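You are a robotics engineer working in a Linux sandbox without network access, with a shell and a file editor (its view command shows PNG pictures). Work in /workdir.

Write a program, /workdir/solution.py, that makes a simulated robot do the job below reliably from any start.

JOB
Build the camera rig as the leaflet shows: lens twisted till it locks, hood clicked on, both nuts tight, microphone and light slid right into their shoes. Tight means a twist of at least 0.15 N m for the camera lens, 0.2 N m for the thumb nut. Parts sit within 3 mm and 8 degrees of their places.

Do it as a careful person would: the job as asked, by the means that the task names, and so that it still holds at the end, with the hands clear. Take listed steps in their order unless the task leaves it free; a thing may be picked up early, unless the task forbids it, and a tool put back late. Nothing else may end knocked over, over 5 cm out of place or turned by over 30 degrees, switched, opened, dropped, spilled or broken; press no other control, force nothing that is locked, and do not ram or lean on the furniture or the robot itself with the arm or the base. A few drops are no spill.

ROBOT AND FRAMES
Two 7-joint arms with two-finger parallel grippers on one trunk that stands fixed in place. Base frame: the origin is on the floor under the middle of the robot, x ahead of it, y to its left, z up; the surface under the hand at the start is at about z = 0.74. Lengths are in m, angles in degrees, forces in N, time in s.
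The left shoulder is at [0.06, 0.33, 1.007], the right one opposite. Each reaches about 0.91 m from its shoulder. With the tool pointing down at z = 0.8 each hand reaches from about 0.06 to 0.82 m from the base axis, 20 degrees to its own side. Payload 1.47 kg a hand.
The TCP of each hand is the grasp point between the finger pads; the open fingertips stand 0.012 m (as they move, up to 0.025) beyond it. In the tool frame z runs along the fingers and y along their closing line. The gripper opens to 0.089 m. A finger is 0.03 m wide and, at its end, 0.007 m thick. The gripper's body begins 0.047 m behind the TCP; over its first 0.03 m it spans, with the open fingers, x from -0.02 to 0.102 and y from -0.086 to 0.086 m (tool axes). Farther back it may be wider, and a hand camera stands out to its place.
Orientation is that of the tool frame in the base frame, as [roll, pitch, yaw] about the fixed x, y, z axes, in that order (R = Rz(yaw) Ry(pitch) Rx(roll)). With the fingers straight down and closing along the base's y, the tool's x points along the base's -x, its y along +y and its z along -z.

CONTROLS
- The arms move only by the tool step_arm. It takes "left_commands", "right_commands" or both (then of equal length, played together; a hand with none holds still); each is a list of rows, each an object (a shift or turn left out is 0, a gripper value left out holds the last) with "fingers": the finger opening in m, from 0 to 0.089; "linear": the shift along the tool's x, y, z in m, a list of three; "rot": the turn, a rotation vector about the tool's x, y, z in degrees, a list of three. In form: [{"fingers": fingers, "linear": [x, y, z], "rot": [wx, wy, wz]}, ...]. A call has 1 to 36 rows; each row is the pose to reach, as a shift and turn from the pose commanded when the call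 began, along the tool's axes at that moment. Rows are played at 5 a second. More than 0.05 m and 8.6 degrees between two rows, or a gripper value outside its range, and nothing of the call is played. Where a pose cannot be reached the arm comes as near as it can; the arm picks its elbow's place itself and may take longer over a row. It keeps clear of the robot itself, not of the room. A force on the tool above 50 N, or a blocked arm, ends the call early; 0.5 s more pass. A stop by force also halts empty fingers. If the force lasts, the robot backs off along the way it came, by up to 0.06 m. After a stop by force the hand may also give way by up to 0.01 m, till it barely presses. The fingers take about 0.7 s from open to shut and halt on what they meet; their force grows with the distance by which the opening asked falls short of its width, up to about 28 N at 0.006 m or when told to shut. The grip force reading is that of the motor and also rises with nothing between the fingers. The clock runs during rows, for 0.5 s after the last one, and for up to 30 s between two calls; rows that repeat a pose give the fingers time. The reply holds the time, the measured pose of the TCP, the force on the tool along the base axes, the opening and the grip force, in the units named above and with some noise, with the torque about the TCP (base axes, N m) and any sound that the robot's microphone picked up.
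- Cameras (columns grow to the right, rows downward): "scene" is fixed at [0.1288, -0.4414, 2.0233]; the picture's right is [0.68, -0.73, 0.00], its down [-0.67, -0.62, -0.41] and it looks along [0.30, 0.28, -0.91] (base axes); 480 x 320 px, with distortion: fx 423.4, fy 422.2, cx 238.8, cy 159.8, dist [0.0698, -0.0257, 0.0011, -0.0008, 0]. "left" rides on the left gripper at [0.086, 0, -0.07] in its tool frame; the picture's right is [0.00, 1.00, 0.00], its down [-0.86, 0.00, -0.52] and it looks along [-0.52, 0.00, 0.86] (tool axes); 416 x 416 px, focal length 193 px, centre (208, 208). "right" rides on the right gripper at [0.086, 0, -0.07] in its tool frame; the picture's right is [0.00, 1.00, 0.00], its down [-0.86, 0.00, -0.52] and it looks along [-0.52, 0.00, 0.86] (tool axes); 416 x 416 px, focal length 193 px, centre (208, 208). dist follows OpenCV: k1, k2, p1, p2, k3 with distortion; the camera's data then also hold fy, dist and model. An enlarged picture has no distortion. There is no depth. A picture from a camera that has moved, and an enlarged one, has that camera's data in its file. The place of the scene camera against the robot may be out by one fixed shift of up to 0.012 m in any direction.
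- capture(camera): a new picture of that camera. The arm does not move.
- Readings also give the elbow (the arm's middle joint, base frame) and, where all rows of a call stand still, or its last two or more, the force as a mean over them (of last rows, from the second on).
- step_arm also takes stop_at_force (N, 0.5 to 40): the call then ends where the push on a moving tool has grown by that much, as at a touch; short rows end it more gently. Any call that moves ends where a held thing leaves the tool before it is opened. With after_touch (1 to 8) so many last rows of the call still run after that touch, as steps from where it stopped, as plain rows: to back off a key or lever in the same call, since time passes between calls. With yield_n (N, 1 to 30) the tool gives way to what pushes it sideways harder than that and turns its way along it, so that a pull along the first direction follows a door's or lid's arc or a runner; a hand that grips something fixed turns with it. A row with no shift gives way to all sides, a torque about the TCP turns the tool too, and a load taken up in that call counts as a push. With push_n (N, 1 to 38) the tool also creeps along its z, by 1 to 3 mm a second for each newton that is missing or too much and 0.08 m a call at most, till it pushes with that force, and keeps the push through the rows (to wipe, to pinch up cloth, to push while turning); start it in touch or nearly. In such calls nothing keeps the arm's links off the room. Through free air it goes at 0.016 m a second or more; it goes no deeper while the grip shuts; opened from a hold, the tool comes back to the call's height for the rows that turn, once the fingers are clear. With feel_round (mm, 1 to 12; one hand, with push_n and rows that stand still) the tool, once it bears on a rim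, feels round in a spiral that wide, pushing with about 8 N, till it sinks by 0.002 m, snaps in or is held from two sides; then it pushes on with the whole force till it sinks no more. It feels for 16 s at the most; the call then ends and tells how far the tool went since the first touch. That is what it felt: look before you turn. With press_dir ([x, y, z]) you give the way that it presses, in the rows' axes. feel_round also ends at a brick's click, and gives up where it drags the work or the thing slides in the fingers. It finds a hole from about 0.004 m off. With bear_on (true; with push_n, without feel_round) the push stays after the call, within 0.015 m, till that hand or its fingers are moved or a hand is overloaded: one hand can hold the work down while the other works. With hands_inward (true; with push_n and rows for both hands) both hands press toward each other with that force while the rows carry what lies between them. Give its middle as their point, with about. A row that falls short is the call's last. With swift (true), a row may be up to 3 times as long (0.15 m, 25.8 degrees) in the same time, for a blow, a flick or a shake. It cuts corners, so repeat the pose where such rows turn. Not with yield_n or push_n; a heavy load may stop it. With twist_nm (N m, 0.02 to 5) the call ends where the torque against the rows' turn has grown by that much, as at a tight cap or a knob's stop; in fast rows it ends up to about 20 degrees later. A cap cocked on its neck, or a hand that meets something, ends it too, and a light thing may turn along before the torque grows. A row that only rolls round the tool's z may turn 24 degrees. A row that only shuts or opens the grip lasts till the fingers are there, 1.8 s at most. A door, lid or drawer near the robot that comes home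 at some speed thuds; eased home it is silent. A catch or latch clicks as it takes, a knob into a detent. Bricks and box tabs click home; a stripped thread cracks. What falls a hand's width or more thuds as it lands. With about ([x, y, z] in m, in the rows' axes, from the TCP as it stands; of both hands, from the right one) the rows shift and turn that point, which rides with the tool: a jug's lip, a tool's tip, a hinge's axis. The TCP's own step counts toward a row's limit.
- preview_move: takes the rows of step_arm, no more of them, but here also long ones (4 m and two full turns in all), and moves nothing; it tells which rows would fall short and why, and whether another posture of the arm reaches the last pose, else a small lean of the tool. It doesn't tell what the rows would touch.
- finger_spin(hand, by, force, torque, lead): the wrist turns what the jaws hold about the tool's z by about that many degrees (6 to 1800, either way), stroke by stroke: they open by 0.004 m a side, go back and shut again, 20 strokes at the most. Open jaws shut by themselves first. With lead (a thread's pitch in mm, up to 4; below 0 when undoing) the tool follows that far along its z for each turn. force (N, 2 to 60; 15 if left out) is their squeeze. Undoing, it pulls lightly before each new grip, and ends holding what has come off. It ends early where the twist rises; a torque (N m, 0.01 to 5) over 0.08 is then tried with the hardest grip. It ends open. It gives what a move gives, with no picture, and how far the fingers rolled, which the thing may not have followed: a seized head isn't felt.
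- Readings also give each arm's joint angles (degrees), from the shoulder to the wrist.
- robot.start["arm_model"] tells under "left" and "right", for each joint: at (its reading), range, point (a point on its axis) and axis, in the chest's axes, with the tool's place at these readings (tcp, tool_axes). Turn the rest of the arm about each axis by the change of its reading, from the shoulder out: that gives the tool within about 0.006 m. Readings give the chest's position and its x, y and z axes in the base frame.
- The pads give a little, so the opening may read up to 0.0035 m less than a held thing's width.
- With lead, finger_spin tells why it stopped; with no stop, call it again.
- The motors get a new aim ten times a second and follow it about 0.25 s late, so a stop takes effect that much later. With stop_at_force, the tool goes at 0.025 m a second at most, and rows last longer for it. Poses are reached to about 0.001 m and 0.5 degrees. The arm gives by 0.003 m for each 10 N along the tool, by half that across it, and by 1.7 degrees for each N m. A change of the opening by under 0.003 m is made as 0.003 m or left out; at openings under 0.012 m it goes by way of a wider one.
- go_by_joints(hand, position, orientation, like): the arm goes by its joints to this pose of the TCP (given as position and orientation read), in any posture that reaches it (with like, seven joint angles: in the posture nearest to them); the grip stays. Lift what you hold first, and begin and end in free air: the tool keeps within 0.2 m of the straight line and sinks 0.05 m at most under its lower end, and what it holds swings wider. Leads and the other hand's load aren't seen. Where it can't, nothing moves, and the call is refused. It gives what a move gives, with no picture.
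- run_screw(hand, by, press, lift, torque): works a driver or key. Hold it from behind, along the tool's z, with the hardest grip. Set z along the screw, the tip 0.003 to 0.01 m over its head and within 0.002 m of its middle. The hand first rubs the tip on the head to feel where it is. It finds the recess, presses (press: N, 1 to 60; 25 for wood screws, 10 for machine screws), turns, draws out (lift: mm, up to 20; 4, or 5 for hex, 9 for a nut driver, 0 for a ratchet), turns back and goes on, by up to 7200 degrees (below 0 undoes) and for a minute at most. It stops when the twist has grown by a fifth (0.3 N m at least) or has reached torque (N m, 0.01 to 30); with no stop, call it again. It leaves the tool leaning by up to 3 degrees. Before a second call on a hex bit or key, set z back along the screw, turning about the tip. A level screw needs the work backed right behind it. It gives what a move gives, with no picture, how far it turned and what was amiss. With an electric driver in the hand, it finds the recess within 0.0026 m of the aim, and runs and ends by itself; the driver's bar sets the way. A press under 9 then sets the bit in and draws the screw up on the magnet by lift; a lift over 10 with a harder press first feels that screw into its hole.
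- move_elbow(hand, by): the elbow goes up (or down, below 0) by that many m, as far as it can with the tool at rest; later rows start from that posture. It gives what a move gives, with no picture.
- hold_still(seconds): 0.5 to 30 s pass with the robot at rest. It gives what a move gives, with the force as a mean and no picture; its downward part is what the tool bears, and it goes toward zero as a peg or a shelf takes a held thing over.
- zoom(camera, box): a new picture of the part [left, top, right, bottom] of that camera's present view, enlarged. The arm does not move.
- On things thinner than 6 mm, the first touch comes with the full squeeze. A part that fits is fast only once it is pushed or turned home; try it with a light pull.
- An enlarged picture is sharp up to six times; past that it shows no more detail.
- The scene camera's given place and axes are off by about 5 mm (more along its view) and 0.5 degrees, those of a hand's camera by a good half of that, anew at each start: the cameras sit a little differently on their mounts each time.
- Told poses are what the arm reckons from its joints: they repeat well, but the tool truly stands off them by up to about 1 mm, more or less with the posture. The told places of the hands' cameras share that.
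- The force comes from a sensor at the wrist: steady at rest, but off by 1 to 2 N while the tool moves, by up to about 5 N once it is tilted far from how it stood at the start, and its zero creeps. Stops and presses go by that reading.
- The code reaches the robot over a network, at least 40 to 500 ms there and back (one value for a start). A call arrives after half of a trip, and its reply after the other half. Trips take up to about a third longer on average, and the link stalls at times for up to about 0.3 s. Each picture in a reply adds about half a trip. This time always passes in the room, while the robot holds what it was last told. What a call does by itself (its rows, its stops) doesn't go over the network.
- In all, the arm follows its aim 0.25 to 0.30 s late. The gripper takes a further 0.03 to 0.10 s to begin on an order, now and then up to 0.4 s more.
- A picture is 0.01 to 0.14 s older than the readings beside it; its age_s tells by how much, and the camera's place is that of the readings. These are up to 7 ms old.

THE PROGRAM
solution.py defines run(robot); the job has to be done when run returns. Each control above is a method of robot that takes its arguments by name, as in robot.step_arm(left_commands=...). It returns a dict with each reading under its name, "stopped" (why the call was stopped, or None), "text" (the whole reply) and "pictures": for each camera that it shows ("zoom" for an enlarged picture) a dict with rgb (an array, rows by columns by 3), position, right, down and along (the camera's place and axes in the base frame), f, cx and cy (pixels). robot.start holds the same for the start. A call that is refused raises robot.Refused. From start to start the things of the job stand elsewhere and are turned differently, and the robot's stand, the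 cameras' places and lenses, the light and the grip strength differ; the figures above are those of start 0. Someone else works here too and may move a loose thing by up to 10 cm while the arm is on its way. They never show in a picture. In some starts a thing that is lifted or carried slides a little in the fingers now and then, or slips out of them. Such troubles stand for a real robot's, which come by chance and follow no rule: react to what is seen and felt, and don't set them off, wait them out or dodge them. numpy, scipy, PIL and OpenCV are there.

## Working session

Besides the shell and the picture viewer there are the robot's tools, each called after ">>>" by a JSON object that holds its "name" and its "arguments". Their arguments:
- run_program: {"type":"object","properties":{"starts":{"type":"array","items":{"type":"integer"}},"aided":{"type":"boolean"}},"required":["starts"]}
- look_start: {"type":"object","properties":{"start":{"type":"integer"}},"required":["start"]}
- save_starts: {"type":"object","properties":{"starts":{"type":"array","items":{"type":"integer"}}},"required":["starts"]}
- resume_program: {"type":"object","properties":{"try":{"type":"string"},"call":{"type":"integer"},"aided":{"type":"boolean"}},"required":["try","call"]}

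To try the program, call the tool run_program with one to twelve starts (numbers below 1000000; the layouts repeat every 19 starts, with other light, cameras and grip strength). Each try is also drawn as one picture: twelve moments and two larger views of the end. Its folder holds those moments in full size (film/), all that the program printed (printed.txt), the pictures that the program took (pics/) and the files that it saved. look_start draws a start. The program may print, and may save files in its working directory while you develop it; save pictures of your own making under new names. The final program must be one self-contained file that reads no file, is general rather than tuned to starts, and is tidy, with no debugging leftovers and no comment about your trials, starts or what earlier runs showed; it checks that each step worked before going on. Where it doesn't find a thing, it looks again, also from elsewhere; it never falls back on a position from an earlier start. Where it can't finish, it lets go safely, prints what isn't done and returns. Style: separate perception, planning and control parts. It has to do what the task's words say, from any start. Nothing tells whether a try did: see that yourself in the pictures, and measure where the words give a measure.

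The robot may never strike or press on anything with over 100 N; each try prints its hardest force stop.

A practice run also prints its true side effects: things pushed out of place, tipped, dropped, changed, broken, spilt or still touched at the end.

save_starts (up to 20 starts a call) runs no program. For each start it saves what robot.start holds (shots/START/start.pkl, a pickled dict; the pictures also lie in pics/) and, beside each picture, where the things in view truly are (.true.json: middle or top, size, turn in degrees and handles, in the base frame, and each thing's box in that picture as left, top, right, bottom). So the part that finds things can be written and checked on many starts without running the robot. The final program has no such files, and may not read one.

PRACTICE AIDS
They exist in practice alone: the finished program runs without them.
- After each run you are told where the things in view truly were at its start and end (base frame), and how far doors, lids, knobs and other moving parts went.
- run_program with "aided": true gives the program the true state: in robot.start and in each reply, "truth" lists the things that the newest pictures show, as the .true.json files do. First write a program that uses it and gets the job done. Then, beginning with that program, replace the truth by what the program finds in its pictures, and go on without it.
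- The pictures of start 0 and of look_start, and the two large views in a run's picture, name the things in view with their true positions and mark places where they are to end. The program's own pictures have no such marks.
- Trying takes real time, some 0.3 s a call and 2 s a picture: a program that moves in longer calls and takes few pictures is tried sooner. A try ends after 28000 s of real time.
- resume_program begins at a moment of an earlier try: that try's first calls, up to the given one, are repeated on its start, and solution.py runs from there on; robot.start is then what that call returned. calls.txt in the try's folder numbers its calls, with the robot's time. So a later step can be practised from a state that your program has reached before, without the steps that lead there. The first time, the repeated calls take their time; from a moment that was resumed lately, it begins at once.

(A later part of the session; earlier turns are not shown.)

```bash
cd /workdir && cat src/40_kin.py src/60_arms.py
```

```text
# ======================================================================================
# Planning: arm kinematics
# ======================================================================================

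def rotations(axis, angles):
    """A stack of rotations about the y axis (1) or the z axis (2); angles in radians."""
    c, s = np.cos(angles), np.sin(angles)
    r = np.zeros(np.shape(angles) + (3, 3))
    i, j = (2, 0) if axis == 1 else (0, 1)
    r[..., axis, axis] = 1
    r[..., i, i] = r[..., j, j] = c
    r[..., j, i], r[..., i, j] = s, -s
    return r


class Kinematics:
    """Forward and closed-form inverse kinematics of one arm; the last joint is the free one."""

    UPPER = np.array([0.0525, 0, 0.293])
    FORE = np.array([-0.0775, 0, 0.3425])
    HAND = np.array([-0.076, 0, 0.2468])
    TOOL = np.diag([-1.0, -1.0, 1.0])

    def __init__(self, start, hand):
        model = start["arm_model"][hand]
        self.shoulder = np.array(start["chest position"]) + model["point"][0]
        self.limits = np.array(model["range"], float)
        self.side = 1.0 if hand == "left" else -1.0
        self.signs = np.where(np.arange(7) % 2 == 0, np.sign(model["axis"][0][2]), 1.0)

    def forward(self, joints):
        """The tool's pose, and the places of the shoulder, the elbow and the wrist."""
        q = np.radians(joints) * self.signs
        r = rotations(2, q[0]) @ rotations(1, q[1]) @ rotations(2, q[2])
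        elbow = self.shoulder + r @ self.UPPER
        r = r @ rotations(1, q[3])
        wrist = elbow + r @ self.FORE
        r = r @ rotations(2, q[4]) @ rotations(1, q[5])
        tool = pose(r @ rotations(2, q[6]) @ self.TOOL, wrist + r @ self.HAND)
        return tool, np.array([self.shoulder, elbow, wrist])

    def postures(self, tool):
        """All postures that reach a pose, and how awkward each is."""
        q7 = np.radians(np.arange(-172.0, 173.0, 2.0))
        r6 = tool[:3, :3] @ self.TOOL @ rotations(2, -q7)
        span = tool[:3, 3] - r6 @ self.HAND - self.shoulder
        a, b = np.linalg.norm(self.UPPER), np.linalg.norm(self.FORE)
        bend = (np.sum(span ** 2, 1) - a * a - b * b) / (2 * a * b)
        keep = np.abs(bend) < 0.985
        q7, r6, u, bend = q7[keep], r6[keep], unit(span[keep]), np.arccos(bend[keep])
        q4 = bend + np.arctan2(*self.UPPER[::2]) - np.arctan2(*self.FORE[::2])
        r4 = rotations(1, q4)
        u3 = unit(self.UPPER + r4 @ self.FORE)
        v3 = np.cross(EY, u3)
        along, across = np.sum(r4[:, :, 2] * u3, 1), np.sum(r4[:, :, 2] * v3, 1)
        y6 = r6[:, :, 1]
        lean = np.sum(y6 * u, 1)
        e1 = unit(y6 - lean[:, None] * u)
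        c = -along * lean / (across * np.sqrt(np.maximum(1 - lean ** 2, 1e-12)))
        s = np.sqrt(np.maximum(1 - c ** 2, 0))
        found, costs = [], []
        for way in (1, -1):
            v = c[:, None] * e1 + way * s[:, None] * np.cross(u, e1)
            r3 = np.stack([u, v, np.cross(u, v)], 2) @ np.stack([u3, v3, np.cross(u3, v3)], 1)
            wrist = np.swapaxes(r3 @ r4, 1, 2) @ r6
            q5 = np.arctan2(-wrist[:, 0, 1], wrist[:, 1, 1])
            q6 = np.arctan2(-wrist[:, 2, 0], wrist[:, 2, 2])
            level = unit(np.cross(EZ, u))
            swivel = np.degrees(np.arctan2(r3[:, 2, 1], np.sum(r3[:, :, 1] * level, 1)))
            for flip in (1, -1):
                q2 = flip * np.arccos(np.clip(r3[:, 2, 2], -1, 1))
                q1 = np.arctan2(flip * r3[:, 1, 2], flip * r3[:, 0, 2])
                q3 = np.arctan2(flip * r3[:, 2, 1], -flip * r3[:, 2, 0])
                q = np.degrees(np.column_stack([q1, q2, q3, q4, q5, q6, q7])) * self.signs
                room = np.minimum(q - self.limits[:, 0], self.limits[:, 1] - q)
                good = (np.abs(c) < 1) & (room.min(1) > 4) & (np.abs(swivel) < 100)
                cost = (((swivel + self.side * 10) / 50) ** 2 + (q[:, 2] / 130) ** 2 + (q[:, 4] / 130) ** 2
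                        + np.sum((np.maximum(35 - room, 0) / 20) ** 2, 1)
                        + (np.maximum(35 - np.degrees(bend), 0) / 15) ** 2
                        + (np.maximum(20 - q[:, 5], 0) / 40) ** 2)
                found.append(q[good])
                costs.append(cost[good])
        return np.vstack(found), np.concatenate(costs)

    def best(self, tool, near=None, weight=1.0):
        """The most comfortable posture for a pose and its cost; None if there is none."""
        q, cost = self.postures(tool)
        if not len(q):
            return None, np.inf
        moved = 0 if near is None else weight * np.sum(((q - near) / 150) ** 2, 1)
        k = np.argmin(cost + moved)
        return q[k], cost[k]



# ======================================================================================
# Control: the arms
# ======================================================================================

class Arms:
    """The robot's calls, in poses of the base frame; every reply updates the hands."""

    def __init__(self, robot, hands):
        self.robot, self.hands = robot, hands
        self.read(robot.start)
        for hand in hands:
            hand.aim = hand.pose

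    def read(self, reading):
        self.reading = reading
        for hand in self.hands:
            rotation = Rotation.from_euler("xyz", reading[hand.name + "_orientation"], degrees=True)
            hand.pose = pose(rotation.as_matrix(), reading[hand.name + "_position"])
            hand.joints = np.array(reading[hand.name + "_joint angles"], float)
            hand.gap = float(np.clip(reading[hand.name + "_finger_gap"], 0, 0.089))

    def heard(self, *sounds):
        lines = [line for line in self.reading["text"].split("\n") if line.startswith("heard")]
        return any(sound in line for sound in sounds for line in lines)

    def call(self, control, **arguments):
        try:
            self.read(getattr(self.robot, control)(**arguments))
        except self.robot.Refused as refusal:
            raise Refusal(f"{control} was refused: {refusal}") from refusal
        stopped = self.reading["stopped"]
        if stopped and "passed its limit" in stopped:
            for hand in self.hands:
                hand.aim = hand.pose
            raise Trouble("a hand ran into something")
        return stopped

    def play(self, hand, poses, fingers=None, **options):
        """Plays one row for each pose; gives why the call stopped, or None."""
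        start = hand.aim
        rows = [{"linear": step[:3, 3].tolist(), "rot": rotation_vector(step).tolist()}
                for step in (inverse(start) @ p for p in poses)]
        if fingers is not None:
            rows[0]["fingers"] = float(fingers)
        stopped = self.call("step_arm", **{hand.name + "_commands": rows}, **options)
        if stopped and "row's line" in stopped:
            line = [blend(a, b, s) for a, b in zip([start] + poses, poses) for s in np.linspace(0, 1, 9)]
            hand.aim = min(line, key=lambda p: np.dot(difference(p, hand.pose), (1, MM)))
        elif stopped or {"push_n", "yield_n"} & set(options) or difference(hand.pose, poses[-1])[0] > 12 * MM:
            hand.aim = hand.pose
        else:
            hand.aim = poses[-1]
        return stopped

    def follow(self, hand, poses, stride=0.025, sweep=6.0, fingers=None, **options):
        """Goes along straight lines through the poses, by so many metres and degrees a row at most."""
        rows = []
        for a, b in zip([hand.aim] + poses, poses):
            n = int(max(np.array(difference(a, b)) / (stride, sweep))) + 1
            rows += [blend(a, b, (k + 1) / n) for k in range(n)]
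        rows.append(rows[-1])
        for k in range(0, len(rows), 34):
            stopped = self.play(hand, rows[k:k + 34], fingers, **options)
            if stopped:
                return stopped
        return None

    def glide(self, hand, poses, **options):
        """A move through free air, which has to arrive."""
        stopped = self.follow(hand, poses, **options)
        distance, angle = difference(hand.pose, poses[-1])
        if stopped or distance > 4 * MM or angle > 3:
            hand.aim = hand.pose
            raise Trouble(f"the {hand.name} hand did not get to its pose ({stopped or 'it fell short'})")

    def settle(self, hand, target):
        """Goes to a pose close by as exactly as the arm can."""
        aim = target
        for _ in range(4):
            self.play(hand, [aim] * 2)
            distance, angle = difference(hand.pose, target)
            if distance < 0.35 * MM and angle < 0.25:
                return
            aim = aim @ blend(np.eye(4), inverse(hand.pose) @ target, 0.7)

    def touch(self, hand, target, force, stride=0.004, **options):
        """Goes toward a pose till the push has grown by the force; tells whether it touched."""
        return bool(self.follow(hand, [target], stride, stop_at_force=force, **options))

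    def swing(self, hand, target, joints):
        """Goes to a pose by the joints, into the posture given."""
        angles = Rotation.from_matrix(target[:3, :3]).as_euler("xyz", degrees=True)
        stopped = self.call("go_by_joints", hand=hand.name, position=target[:3, 3].tolist(),
                            orientation=angles.tolist(), like=joints.tolist())
        arrived = not stopped and difference(hand.pose, target)[0] < 4 * MM
        hand.aim = target if arrived else hand.pose
        if not arrived:
            raise Trouble(f"the {hand.name} arm did not get to its pose ({stopped or 'it fell short'})")

    def set_fingers(self, hand, gap):
        self.play(hand, [hand.aim], gap)

    def feel(self, hand):
        """The force and the torque on a hand at rest."""
        self.call("hold_still", seconds=0.6)
        return np.array(self.reading[hand.name + "_mean force"]), np.array(self.reading[hand.name + "_ft_torque"])

    def press(self, hand, direction, force, poses=None, **options):
        """Presses along a direction of the base frame, standing still or along the poses."""
        way = hand.aim[:3, :3].T @ direction
        return self.play(hand, poses or [hand.aim] * 5, push_n=force, press_dir=way.tolist(), **options)

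    def spin(self, hand, degrees, torque, lead):
        """Turns what the jaws hold about the tool's z, stroke by stroke; gives the robot's report."""
        self.call("finger_spin", hand=hand.name, by=degrees, force=28, torque=torque, lead=lead)
        hand.aim = hand.pose
        return self.reading["text"]
```

```bash
cd /workdir && cat src/70_handle.py src/80_job.py
```

```text
# ======================================================================================
# Control: looking for things, taking them and carrying them
# ======================================================================================

class Handler:
    """Moves the hands about and brings things from where they lie to where they are wanted."""

    def __init__(self, robot):
        self.world = World()
        self.arms = Arms(robot, self.world.hands)
        self.eyes = Eyes(robot, self.world)
        self.planner = Planner(self.world, robot.start)

    # ---- moving about

    def rise(self, hand):
        """Lifts a hand from where it is into free air."""
        if hand.pose[2, 3] < GATE_Z - 0.01:
            clear = raised(hand.aim, np.clip(0.86 - hand.aim[2, 3], 0.01, 0.09))
            self.arms.glide(hand, [clear, self.planner.gate(hand, clear)], stride=0.02)
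            self.check_load(hand)

    def back_off(self, hand, distance=0.06):
        self.arms.glide(hand, [hand.aim @ shift(z=-distance)], stride=0.012)

    def travel(self, reach):
        """Takes a hand to the gate of a reach, by way of its home or a middle posture where need be."""
        hand = reach.hand
        self.rise(hand)
        if np.abs(hand.joints - reach.joints).max() < 8 and difference(hand.aim, reach.poses[0])[0] < MM:
            return
        for route in self.planner.routes(reach):
            try:
                for tool, joints in route:
                    self.arms.swing(hand, tool, joints)
            except Refusal:
                continue
            return self.check_load(hand)
        raise Trouble(f"there is no free way for the {hand.name} arm")

    def park(self, hand):
        self.travel(self.planner.homes[hand])

    def enter(self, reach, count, alone=True):
        """Takes a hand to the gate of a reach and on through so many of its poses."""
        hand = reach.hand
        if alone:
            self.park(hand.other)
        self.travel(reach)
        self.arms.glide(hand, reach.poses[:count + 1], stride=0.02, fingers=None if self.world.load(hand) else reach.gap)

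    def check_load(self, hand):
        thing = self.world.load(hand)
        if thing and hand.gap < 0.5 * thing.width:
            thing.lose()
            raise Trouble(f"the {thing.name} slipped out of the fingers")

    # ---- looking for things

    def scan(self, near=None):
        """Views of the table from above by the free hands: all of it, or the part near a point."""
        views = []
        for hand in self.world.hands:
            for reach in self.planner.stations(hand, near) if not self.world.load(hand) else ():
                self.park(hand.other)
                self.travel(reach)
                views.append(self.eyes.look(hand))
        return views

    def calibrate(self):
        base, views = self.world.base, []
        for hand in self.world.hands[::-1]:
            self.park(hand.other)
            for reach in self.planner.calibration_tour(hand):
                self.travel(reach)
                views.append(self.eyes.look(hand, base.cloud()))
        return self.eyes.calibrate(views)

    def survey(self):
        """Finds all the parts and the room round them, and measures the hands' cameras on the base."""
        world = self.world
        for hand in world.hands:
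            self.arms.set_fingers(hand, WIDEST)
        for _ in range(3):
            views = self.scan()
            self.eyes.search(Chart(views), [world.base], 1)
            if world.base.known and self.calibrate():
                break
            world.base.lose()
        else:
            raise Trouble("the base was not found")
        chart = Chart(views)
        self.eyes.search(chart, world.lost(), 1)
        world.clutter, world.bare = chart.room(world.known())

    def find(self, thing):
        """Looks for a lost thing near its last place, then all over the table."""
        for near in (thing.last_seen, None):
            views = self.scan(near)
            for other in self.world.loose():
                if self.eyes.missed(views, other):
                    other.lose()
            self.eyes.search(Chart(views), self.world.lost())
            if thing.known:
                return
        raise Trouble(f"the {thing.name} was not found")

    # ---- taking and passing

    def grip(self, thing, hand, grasp):
        """Shuts the fingers on a thing and checks that it is between them."""
        self.arms.set_fingers(hand, 0)
        if abs(hand.gap - grasp.width) > min(0.005, 0.6 * grasp.width):
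            self.arms.set_fingers(hand, grasp.opening(0.016))
            self.back_off(hand)
            raise Trouble(f"the fingers did not close on the {thing.name} as expected")

    def close_in(self, hand, tool):
        """The last stretch to a grasp; it ends at a touch."""
        self.arms.touch(hand, tool, 6, 0.005)
        if difference(hand.pose, tool)[0] > 0.004:
            self.back_off(hand, 0.05)
            raise Trouble("a finger touched something on its way in")

    def pick(self, thing, reach):
        hand, planned = reach.hand, thing.pose
        self.enter(reach, 1)
        for back in (0.04, 0):
            if not self.eyes.locate([self.eyes.look(hand, thing.surroundings())], thing):
                thing.lose()
                raise Trouble(f"the {thing.name} is not where it was")
            tool = thing.pose @ inverse(planned) @ reach.poses[-1]
            if not self.planner.still_fits(reach, tool):
                raise Trouble(f"the {thing.name} lies otherwise than planned")
            if back:
                self.arms.glide(hand, [tool @ shift(z=-0.085), tool @ shift(z=-back)], stride=0.01)
        self.close_in(hand, tool)
        self.grip(thing, hand, reach.grasp)
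        thing.take(hand, tool @ inverse(reach.grasp.tool))
        self.arms.glide(hand, [raised(hand.aim, 0.03)], stride=0.008)
        self.rise(hand)

    def inspect_held(self, thing):
        """Measures how a thing lies in its hand."""
        hand = thing.carrier
        if not self.eyes.locate_held([self.eyes.look(hand, thing.surroundings())], thing):
            raise Trouble(f"the {thing.name} does not show in the fingers")

    def hand_over(self, thing, give, take):
        giver, taker = give.hand, take.hand
        self.park(taker)
        self.arms.set_fingers(taker, take.gap)
        self.travel(give)
        self.inspect_held(thing)
        self.travel(take)
        views = [self.eyes.look(hand, thing.surroundings()) for hand in (taker, giver)]
        seen = self.eyes.locate_held(views, thing)
        tool = thing.pose @ take.grasp.tool
        if not seen or clearance(tool, take.gap, gripper_cloud(giver.pose, giver.gap), False) < -0.002:
            raise Trouble(f"the {thing.name} does not lie right for the other hand")
        self.arms.glide(taker, [tool @ shift(z=-0.1), tool @ shift(z=-0.045)], stride=0.012)
        self.close_in(taker, tool)
        self.grip(thing, taker, take.grasp)
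        self.arms.set_fingers(giver, give.gap)
        thing.take(taker, tool @ inverse(take.grasp.tool))
        self.back_off(giver, 0.12)

    def bring(self, thing, site, plan=None):
        """Gets a thing into a hand that can take it to a site; gives that hand's reach."""
        for _ in range(4):
            plan = plan or self.planner.transfer(thing, site)
            if not plan:
                self.set_aside(thing, site)
                continue
            (pick, meeting, place), plan = plan, None
            if pick:
                self.pick(thing, pick)
            if meeting:
                self.hand_over(thing, *meeting)
            self.inspect_held(thing)
            if np.all(np.less(difference(inverse(thing.local), place.grasp.tool), (0.008, 12))):
                return place
        raise Trouble(f"there is no way to bring the {thing.name} to its place")

    # ---- setting down

    def let_go(self, thing, host=None):
        hand, opening = thing.carrier, min(thing.width + self.planner.RELEASE_ROOM, WIDEST)
        self.arms.set_fingers(hand, opening)
        thing.put(thing.goal() if host else thing.pose, host)
        self.back_off(hand)

    def set_down(self, thing, site, plan=None):
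        """Stands a thing on the table, lowering it till the table bears it."""
        place = self.bring(thing, site, plan)
        hand = place.hand
        tools = site.tools(Grasp(inverse(thing.local), thing.width), place.twin)
        self.enter(place, 0)
        self.arms.glide(hand, tools[:1], stride=0.015)
        weight = max(-self.arms.feel(hand)[0][2], 0)
        for _ in range(3):
            self.arms.touch(hand, raised(tools[-1], -0.006), weight + 3)
            self.check_load(hand)
            if hand.pose[2, 3] < tools[-1][2, 3] + 0.004:
                break
        self.let_go(thing)
        thing.put(site.seat @ place.twin)
        if not self.eyes.locate([self.eyes.look(hand, thing.surroundings())], thing):
            thing.lose()
            raise Trouble(f"the {thing.name} did not stay where it was set down")

    def set_aside(self, thing, onward=None):
        """Moves a thing to a free spot, from which it can go on to a site if one is given."""
        found = self.planner.stopover(thing, onward)
        if not found:
            raise Trouble(f"there is no place to set the {thing.name} down")
        self.set_down(thing, *found)


# ======================================================================================
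# The job
# ======================================================================================

def ways_in():
    """For each kind of part, its poses on the way to its seat, in the seat's frame."""
    def along(axis, *distances):
        return [shift(*axis * d * MM) for d in distances]

    shoe = [shift(0, -0.0235, 0.03), shift(0, -0.0235, 0.004), shift(0, -0.0235, 0), np.eye(4)]
    return {"battery": along(EZ, 45, 13, 0), "camera": along(EY, 45, 13, 0),
            "lens": along(EZ, 28, 9) + [turn(EZ, 20), turn(EZ, -20)], "hood": along(EZ, 28, 10, 0),
            "grip": along(EZ, 125, 99, 0), "bar": along(EZ, 50, 25, 0), "nut": along(EZ, 40, 15, 0),
            "microphone": shoe, "light": shoe, "filter": along(EZ, 70, 46, 0)}


class Builder(Handler):
    """The steps of the leaflet."""

    TRIES = 6

    def attempt(self, step, thing):
        """Does a step, and tries it again after trouble."""
        self.world.pair_up()
        for _ in range(self.TRIES):
            try:
                for needed in (self.world.base, thing):
                    if not needed.known:
                        self.find(needed)
                return step(thing)
            except Trouble as trouble:
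                print(f"{thing.name}: {trouble}")
                self.recover()
        raise Trouble(f"the {thing.name} could not be dealt with")

    def recover(self):
        for hand in self.world.hands:
            with contextlib.suppress(Trouble):
                self.check_load(hand)
            with contextlib.suppress(Trouble):
                if not self.world.load(hand) and hand.gap < 0.002:
                    self.arms.set_fingers(hand, 0.03)
                self.rise(hand)

    def face_base(self, base):
        """Turns the base round if its lens side faces away."""
        if base.pose[0, 1] < 0 or base.carrier:
            if not base.carrier:
                self.turned = base.pose @ turn(EZ, 180)
            self.set_down(base, table_site(self.turned))

    def clear_front(self, _):
        zone = cKDTree(self.planner.front_zone()[:, :2])
        for thing in self.world.loose():
            if thing.name not in ("base", "lens") and thing.known and zone.query(thing.cloud()[:, :2])[0].min() < 0.006:
                self.attempt(self.set_aside, thing)

    # ---- lining up

    def sight(self, thing, helper=None):
        """Measures a held part and its host in the same pictures."""
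        hand, base = thing.carrier, self.world.base
        area = np.vstack([thing.cloud(), apply(thing.goal(), thing.kind.cloud), thing.host.cloud()])
        views = [self.eyes.look(h, area) for h in (hand, helper) if h]
        self.check_load(hand)
        if not self.eyes.locate_held(views, thing):
            raise Trouble(f"the {thing.name} does not show in the fingers")
        support = self.eyes.locate_rig(views, thing.host, thing)
        if max(support[thing.host], support[base]) < self.eyes.SEEN:
            base.lose()
            raise Trouble("the base is not where it was")

    def line_up(self, thing):
        """Brings a part just before its seat; gives the hand and its poses for moves in the seat's frame."""
        way = ways_in()[thing.name.split()[-1]]
        place = self.bring(thing, Site(thing.goal(), way, upright=thing.name.endswith("nut")))
        hand = place.hand

        def tool(move):
            return thing.goal() @ move @ place.twin @ inverse(thing.local)

        self.enter(place, 0)
        self.arms.glide(hand, [tool(way[0])], stride=0.015)
        self.sight(thing)
        self.arms.glide(hand, [tool(way[0])], stride=0.01)
        self.arms.touch(hand, tool(way[1]), 5)
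        self.sight(thing)
        self.arms.settle(hand, tool(way[1]))
        return hand, tool

    def short_of(self, hand, target, direction):
        return (target[:3, 3] - hand.pose[:3, 3]) @ direction

    def slide_home(self, thing, hand, target, force=6):
        """Moves a part straight into a loose seat; where it bears on the rim, feels for the way in."""
        direction, start = unit(target[:3, 3] - hand.aim[:3, 3]), hand.aim
        for _ in range(3):
            left = self.short_of(hand, target, direction)
            self.arms.touch(hand, moved(hand.aim, (left + 0.003) * direction), force)
            self.check_load(hand)
            if self.short_of(hand, target, direction) < 0.0018:
                return
            self.arms.press(hand, direction, 8, feel_round=3)
        self.arms.follow(hand, [start], 0.004)
        raise Trouble(f"the {thing.name} did not go into its place")

    def confirm(self, thing, hand):
        """Checks in a picture that a part sits in its place."""
        area = np.vstack([thing.surroundings(), thing.host.cloud()])
        support = self.eyes.locate_rig([self.eyes.look(hand, area)], thing, loose=4)
        distance, angle = difference(thing.pose @ shift(*thing.kind.middle), thing.goal() @ shift(*thing.kind.middle))
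        print("confirm", thing.name, round(support[thing], 2), (inverse(thing.seat) @ thing.local)[:3, 3] * 1000, round(angle, 1))

    # ---- the kinds of joint

    def drop_in(self, thing):
        hand, tool = self.line_up(thing)
        self.slide_home(thing, hand, tool(np.eye(4)))
        self.let_go(thing, thing.host)
        self.confirm(thing, hand)

    def twist_on(self, lens):
        hand, tool = self.line_up(lens)
        self.arms.glide(hand, [tool(shift(z=0.009) @ turn(EZ, 20))], sweep=4)
        self.slide_home(lens, hand, tool(turn(EZ, 20)), 3)
        seat = hand.pose @ lens.local
        for _ in range(7):
            start = hand.aim
            stroke = [turn_about(seat[:3, 3], seat[:3, 2], -a) @ start for a in np.arange(3, 41, 3)]
            if self.arms.play(hand, stroke + stroke[-1:], twist_nm=0.25):
                break
            self.arms.set_fingers(hand, lens.width + 0.01)
            self.arms.glide(hand, stroke[::-3] + [start])
            self.arms.set_fingers(hand, 0)
        else:
            raise Trouble("the lens did not lock")
        print("lens torque", self.arms.feel(hand))
        self.let_go(lens, lens.host)
        self.confirm(lens, hand)

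    def steady(self, hand, thing, pinches, busy):
        reach = self.planner.steadying(hand, thing, pinches, busy)
        if not reach:
            raise Trouble(f"the {thing.name} can't be held still")
        self.enter(reach, 1, alone=False)
        self.close_in(hand, reach.poses[-1])
        self.grip(thing, hand, reach.grasp)
        return reach

    def click_on(self, hood):
        hand, tool = self.line_up(hood)
        camera = self.world.things["camera"]
        reach = self.steady(hand.other, camera, CAMERA_HOLDS, [tool(np.eye(4))])
        self.sight(hood, hand.other)
        self.arms.settle(hand, tool(shift(z=0.008)))
        self.arms.press(hand, -hood.goal()[:3, 2], 20, feel_round=2)
        print("hood", self.arms.heard("snap", "click"), self.arms.reading["stopped"])
        self.let_go(hood, hood.host)
        self.arms.set_fingers(hand.other, reach.gap)
        self.back_off(hand.other)
        self.rise(hand.other)
        self.confirm(hood, hand)

    def screw_on(self, nut):
        raise Trouble("not yet")

    slide_in = screw_on

    def steps(self):
        things = self.world.things
        return [(step, things[name]) for step, name in [
            (self.face_base, "base"), (self.drop_in, "battery"), (self.drop_in, "camera"), (self.clear_front, "base"),
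            (self.twist_on, "lens"), (self.click_on, "hood"), (self.drop_in, "left grip"), (self.drop_in, "right grip"),
            (self.drop_in, "bar"), (self.screw_on, "left nut"), (self.screw_on, "right nut"),
            (self.slide_in, "microphone"), (self.slide_in, "light"), (self.drop_in, "filter")]]


CAMERA_HOLDS = tuple(Pinch((x, 19, 22), EZ, 44, (14, 8)) for x in (-45, 45))


def run(robot):
    builder = Builder(robot)
    builder.survey()
    for step, thing in builder.steps():
        builder.attempt(step, thing)
```

```bash
cd /workdir && cat src/30_vision.py src/32_fit.py src/36_eyes.py
```

```text
# ======================================================================================
# Perception: pictures and the fitting of edges
# ======================================================================================

def camera_pose(picture):
    axes = np.column_stack([picture["right"], picture["down"], picture["along"]])
    return pose(Rotation.from_matrix(axes).as_matrix(), picture["position"])


class View:
    """A picture of a hand's camera. told is the camera's pose as the robot gives it; grippers are the
    shapes and poses of the hands when it was taken."""

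    def __init__(self, picture, hand, grippers):
        self.hand, self.grippers, self.told = hand, grippers, camera_pose(picture)
        self.rgb = np.asarray(picture["rgb"])
        self.image = cv2.GaussianBlur(np.sqrt(self.rgb.astype(np.float32) + 4) * 16, (0, 0), 0.7)
        self.f = float(picture["f"])
        self.centre = np.array([picture["cx"], picture["cy"]], float) - 0.5

    @property
    def camera(self):
        return self.told @ self.hand.flaw

    def project(self, points):
        """Pixels of points given in the camera's frame."""
        return points[..., :2] / np.maximum(points[..., 2:], 1e-3) * self.f + self.centre

    def holds(self, pixels, margin=0):
        size = np.array(self.rgb.shape[1::-1]) - 1
        return ((pixels >= margin) & (pixels <= size - margin)).all(-1)

    def open_pixels(self):
        """Which pixels show the room and not a gripper."""
        mask = np.ones(self.rgb.shape[:2], np.uint8)
        for shape, at in self.grippers:
            for solid in shape.solids:
                corners = apply(inverse(self.told) @ at, solid)
                if corners[:, 2].min() > 0.01:
                    cv2.fillConvexPoly(mask, cv2.convexHull(self.project(corners).astype(np.int32)), 0)
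        mask[int(self.centre[1] + 0.7 * self.f):] = 0
        return cv2.erode(mask, np.ones((11, 11), np.uint8))

    def homography(self, plane):
        """Takes the coordinates (u, v, 1) of a plane, given by its two steps and its origin, to pixels."""
        camera = self.camera
        lens = np.array([[self.f, 0, self.centre[0]], [0, self.f, self.centre[1]], [0, 0, 1]])
        return lens @ camera[:3, :3].T @ np.column_stack([plane[0], plane[1], plane[2] - camera[:3, 3]])

    def sample(self, image, pixels):
        pixels = pixels.astype(np.float32)
        return cv2.remap(image, pixels[..., 0], pixels[..., 1], cv2.INTER_LINEAR, borderMode=cv2.BORDER_REPLICATE)


class Outline:
    """The edges of one shape in one view.

    placing(x) is the shape's pose in the camera's frame; it depends on the unknowns x that are listed.
    """

    CONTRAST = 2.0

    def __init__(self, view, shape, placing, unknowns, covers):
        self.view, self.shape, self.placing, self.unknowns, self.covers = view, shape, placing, unknowns, covers

    def trace(self, x):
        """Works out which edge points show when the unknowns are x."""
        t = self.placing(x)
        points, across = self.shape.outline(inverse(t)[:3, 3])
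        seen = apply(t, points)
        keep = self.view.holds(self.view.project(seen), 4) & (seen[:, 2] > 0.03)
        for shape, at in self.covers:
            if keep.any():
                keep[keep] = ~shape.hides(apply(inverse(at), seen[keep]), inverse(at)[:3, 3], 1.0 * MM)
        self.points, seen = points[keep], seen[keep]
        self.normals = unit((across[keep] @ t[:3, :3].T)[:, :2])
        self.scale = self.view.f / seen[:, 2]

    def pixels(self, x):
        return self.view.project(apply(self.placing(x), self.points))

    def search(self, x, reach):
        """Finds for each point the picture's edge within that many metres across it."""
        start = self.pixels(x)
        self.found = start
        self.strength = self.hits = np.zeros(len(start))
        if not len(start):
            return
        window = np.maximum(reach * self.scale, 1.5)[:, None]
        half = int(min(window.max(), 60)) + 2
        steps = np.arange(-half, half + 1.0)
        line = start[:, None] + steps[:, None] * self.normals[:, None]
        side = self.normals[:, None, ::-1] * (1, -1)
        profile = sum(self.view.sample(self.view.image, line + k * side) for k in (-1.5, 0, 1.5)) / 3
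        slope = np.linalg.norm(np.gradient(profile, axis=1), axis=2) / np.sqrt(3)
        left, middle, right = slope[:, :-2], slope[:, 1:-1], slope[:, 2:]
        peak = (middle >= left) & (middle > right) & (np.abs(steps[1:-1]) <= window)
        merit = peak * np.sqrt(middle) * np.exp(-(steps[1:-1] / window) ** 2)
        pick = np.arange(len(start)), merit.argmax(1)
        a, b, c = left[pick], middle[pick], right[pick]
        offset = steps[1:-1][pick[1]] + np.clip(0.5 * (c - a) / np.maximum(2 * b - a - c, 1e-6), -0.5, 0.5)
        self.found = start + offset[:, None] * self.normals
        self.strength = (merit[pick] > 0) * np.clip((b - 0.4 * self.CONTRAST) / self.CONTRAST, 0, 1)

    def misfit(self, x):
        """How far each point is from its edge, in metres."""
        return np.sum((self.pixels(x) - self.found) * self.normals, 1) / self.scale

    def slopes(self, x, spread):
        """How the misfits change with each unknown, counted in its spread."""
        here, slopes = self.misfit(x), np.zeros((len(self.points), len(x)))
        for k in self.unknowns[spread[self.unknowns] > 0]:
            slopes[:, k] = (self.misfit(x + 1e-3 * spread * (np.arange(len(x)) == k)) - here) / 1e-3
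        return slopes


def fit_edges(outlines, spread, reaches):
    """Finds the unknowns that lay the outlines on the pictures' edges.

    spread is how far each unknown may be expected from 0; reaches are the search distances in mm,
    one for each round.
    """
    x, traced = np.zeros(len(spread)), np.inf
    for reach in np.array(reaches) * MM:
        for outline in outlines:
            if reach < 0.6 * traced or reach > 3 * MM:
                outline.trace(x)
            outline.search(x, reach)
        traced = reach if reach < 0.6 * traced else traced
        used = [o for o in outlines if len(o.points)]
        if not used:
            break
        strength = np.concatenate([o.strength for o in used])
        pixel = 1 / np.concatenate([o.scale for o in used])
        r = np.concatenate([o.misfit(x) for o in used])
        jacobian = np.vstack([o.slopes(x, spread) for o in used])
        step = np.zeros(len(x))
        for width in (0.6, 0.45, 0.3, 0.3):
            outlier = (r + jacobian @ step) / np.hypot(width * reach, 0.5 * pixel)
            weight = strength / (pixel ** 2 + (0.25 * MM) ** 2) / (1 + outlier ** 2) ** 2
            normal = jacobian.T @ (jacobian * weight[:, None]) + np.eye(len(x))
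            step = -np.linalg.solve(normal, jacobian.T @ (weight * r) + x / np.maximum(spread, 1e-12))
        x = x + step * spread
        for o in used:
            o.hits = o.strength * (np.abs(o.misfit(x)) < np.hypot(0.4 * MM, 0.9 / o.scale))
    return x


class Freedom:
    """How a thing may lie off its known pose: shifts in mm and turns in degrees, along and about some axes."""

    def __init__(self, thing, axes, shifts, turns):
        self.thing, self.axes = thing, axes
        self.spread = np.concatenate([np.multiply(shifts, MM), np.radians(turns)])

    @classmethod
    def resting(cls, thing, loose=1.0):
        axes = pose(position=thing.middle() * (1, 1, 0) + TABLE_Z * EZ)
        spin = 0 if thing.kind.round and abs(thing.pose[2, 2]) > 0.9 else 4 * loose
        lean = 2.0 if thing.name == "filter" or thing.pose[2, 2] < 0.9 else 0.15
        return cls(thing, axes, (5 * loose, 5 * loose, 0.5), (lean, lean, spin))

    @classmethod
    def seated(cls, thing, loose=1.0):
        lean = 0.15 if thing.name == "bar" else 0.5
        return cls(thing, thing.pose, [0.4 * loose] * 3, np.multiply((0.5, lean, 0 if thing.kind.round else lean), loose))

    @classmethod
    def held(cls, thing, loose=1.0):
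        return cls(thing, thing.carrier.pose, (1.5 * loose, 0.6, 1.5 * loose), (1, 2.5 * loose, 1))


def fit_things(views, freedoms, reaches, covers=(), calibrate=()):
    """Moves the things till their edges lie on those of the views; gives the share of points that do.

    A thing takes along what is fitted to it. Each view but the first may be off by the arm's own error.
    The cameras of the hands named under calibrate are fitted, too.
    """
    spreads = {f.thing: f.spread for f in freedoms}
    spreads.update({view: [0.4 * MM] * 3 + [0.0008] * 3 for view in views[1:]})
    spreads.update({hand: [2.5 * MM] * 3 + [0.006] * 3 for hand in calibrate})
    slots = {key: slice(6 * k, 6 * k + 6) for k, key in enumerate(spreads)}
    axes = {f.thing: (f.axes, inverse(f.axes)) for f in freedoms}

    def wobble(key, x):
        return small_motion(x[slots[key]]) if key in slots else np.eye(4)

    def motion(thing, x):
        own = axes[thing][0] @ wobble(thing, x) @ axes[thing][1] if thing in axes else np.eye(4)
        return motion(thing.carrier, x) @ own if thing.fitted else own

    def outline(view, thing):
        camera, at = view.camera, thing.pose
        others = view.grippers + [(t.shape, t.pose) for t in covers if t is not thing]
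        keys = [view, view.hand, thing]
        while keys[-1].fitted:
            keys.append(keys[-1].carrier)
        return Outline(view, thing.shape,
                       lambda x: inverse(camera @ wobble(view.hand, x) @ wobble(view, x)) @ motion(thing, x) @ at,
                       np.concatenate([np.r_[slots[key]] for key in keys if key in slots]),
                       [(shape, inverse(camera) @ where) for shape, where in others])

    outlines = {thing: [outline(view, thing) for view in views] for thing in axes}
    x = fit_edges(sum(outlines.values(), []), np.concatenate(list(spreads.values())), reaches)
    poses = {thing: motion(thing, x) @ thing.pose for thing in axes}
    for thing in sorted(poses, key=Thing.depth):
        thing.put(poses[thing], thing.carrier)
    for hand in calibrate:
        hand.flaw = hand.flaw @ wobble(hand, x)
    hits = {thing: np.concatenate([o.hits for o in group]) for thing, group in outlines.items()}
    return {thing: h.sum() / max(len(h), 25) for thing, h in hits.items()}


class Eyes:
    """Takes pictures with the hands' cameras and keeps the world's poses true to them."""

    SEEN = 0.5
    FAR, NEAR = (10, 7, 4, 2.5, 1.5, 1), (4, 2.5, 1.5, 1, 0.8)

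    def __init__(self, robot, world):
        self.robot, self.world = robot, world
        for hand in world.hands:
            hand.mount = inverse(hand.pose) @ camera_pose(robot.start["pictures"][hand.name])

    def look(self, hand, points=None):
        """A view from a hand: all of its picture, or an enlarged part that holds the points."""
        if points is None:
            picture = self.robot.capture(camera=hand.name)["pictures"][hand.name]
        else:
            wide = self.robot.start["pictures"][hand.name]
            size = len(wide["rgb"])
            seen = apply(inverse(hand.pose @ hand.mount), points)
            pixels = np.clip(seen[:, :2] / np.maximum(seen[:, 2:], 0.02) * wide["f"] + size / 2, 0, size)
            side = int(np.clip(1.15 * np.ptp(pixels, axis=0).max() + 16, 70, size))
            left, top = (int(v) for v in np.clip((pixels.min(0) + pixels.max(0) - side) / 2, 0, size - side))
            picture = self.robot.zoom(camera=hand.name, box=[left, top, left + side, top + side])["pictures"]["zoom"]
        hand.pose = camera_pose(picture) @ inverse(hand.mount)
        return View(picture, hand, [(gripper_shape(round(h.gap, 3)), h.pose) for h in self.world.hands])

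    def fit(self, views, freedoms, reaches):
        return fit_things(views, freedoms, reaches, self.world.known())

    def best_fit(self, views, thing, freedom, starts, enough=0.7):
        """Fits a thing from several starting poses and keeps the best; gives its support."""
        best = (0.0, thing.pose)
        for start in starts:
            thing.put(start, thing.carrier)
            self.fit(views, [freedom(thing, 2)], self.FAR[:4])
            best = max(best, (self.fit(views, [freedom(thing)], self.NEAR[1:])[thing], thing.pose), key=lambda b: b[0])
            if best[0] > enough:
                break
        thing.put(best[1] if best[0] > self.SEEN else starts[0], thing.carrier)
        return best[0]

    def locate(self, views, thing):
        """Measures a thing on the table near its known pose, either way round; tells whether it is there."""
        here, middle = thing.pose, thing.middle()
        starts = [here] + [turn_about(middle, EZ, a) @ here for a in (8, -8) if not thing.kind.round]
        starts += [moved(here, 0.01 * way) for way in (EX, -EX, EY, -EY)]
        support = self.best_fit(views, thing, Freedom.resting, starts)
        if thing.kind.fold == 1 and thing is not self.world.base:
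            here = thing.pose
            support = self.best_fit(views, thing, Freedom.resting, [here, turn_about(thing.middle(), EZ, 180) @ here], 1)
        return support > self.SEEN

    def locate_held(self, views, thing):
        """Measures how a thing lies in the fingers, where it may have slid or swung."""
        tool, here = thing.carrier.pose, thing.pose
        slips = [shift(x, 0, z) @ turn_about((0, 0, 0.01), EY, a)
                 for a in (0, 12, -12, 25, -25, 45, -45) for x, z in ((0, 0), (0, 0.01), (0.01, 0), (-0.01, 0))]
        return self.best_fit(views, thing, Freedom.held, [tool @ s @ inverse(tool) @ here for s in slips], 0.62) > self.SEEN

    def locate_rig(self, views, host, held=None, loose=1.0):
        """Measures a host with all that it stands on, and a part held near it; gives each one's support."""
        freedoms = [Freedom.held(held)] if held else []
        while host.fitted:
            freedoms.append(Freedom.seated(host, loose))
            host, loose = host.carrier, 1.0
        self.fit(views, freedoms + [Freedom.resting(host, 2)], self.FAR[:3])
        return self.fit(views, freedoms + [Freedom.resting(host)], self.NEAR)

    def missed(self, views, thing):
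        """Whether wide views that should show a thing on the table don't."""
        near, here = nearest_views(views, thing.middle(), 3), thing.pose
        if len(near) < 2:
            return False
        support = self.fit(near, [Freedom.resting(thing, 0.3)], (2.5, 2))[thing]
        thing.put(here)
        return support < 0.4

    def calibrate(self, views):
        """Fits how the cameras truly sit on the hands, from views of the base; tells whether they agree."""
        base = self.world.base
        for reaches in ((13, 10, 7, 4, 3), self.NEAR):
            support = fit_things(views, [Freedom.resting(base)], reaches, (), {v.hand for v in views})[base]
        return support > 0.68

    def search(self, chart, things, rests=None):
        """Finds lost things in a chart, the large ones first; those that don't show stay lost."""
        for thing in sorted(things, key=lambda t: -t.kind.radius):
            merit, where = chart.find(thing, self.world.known(), thing.kind.rests[:rests])
            if merit > 0.3:
                thing.put(where)
```

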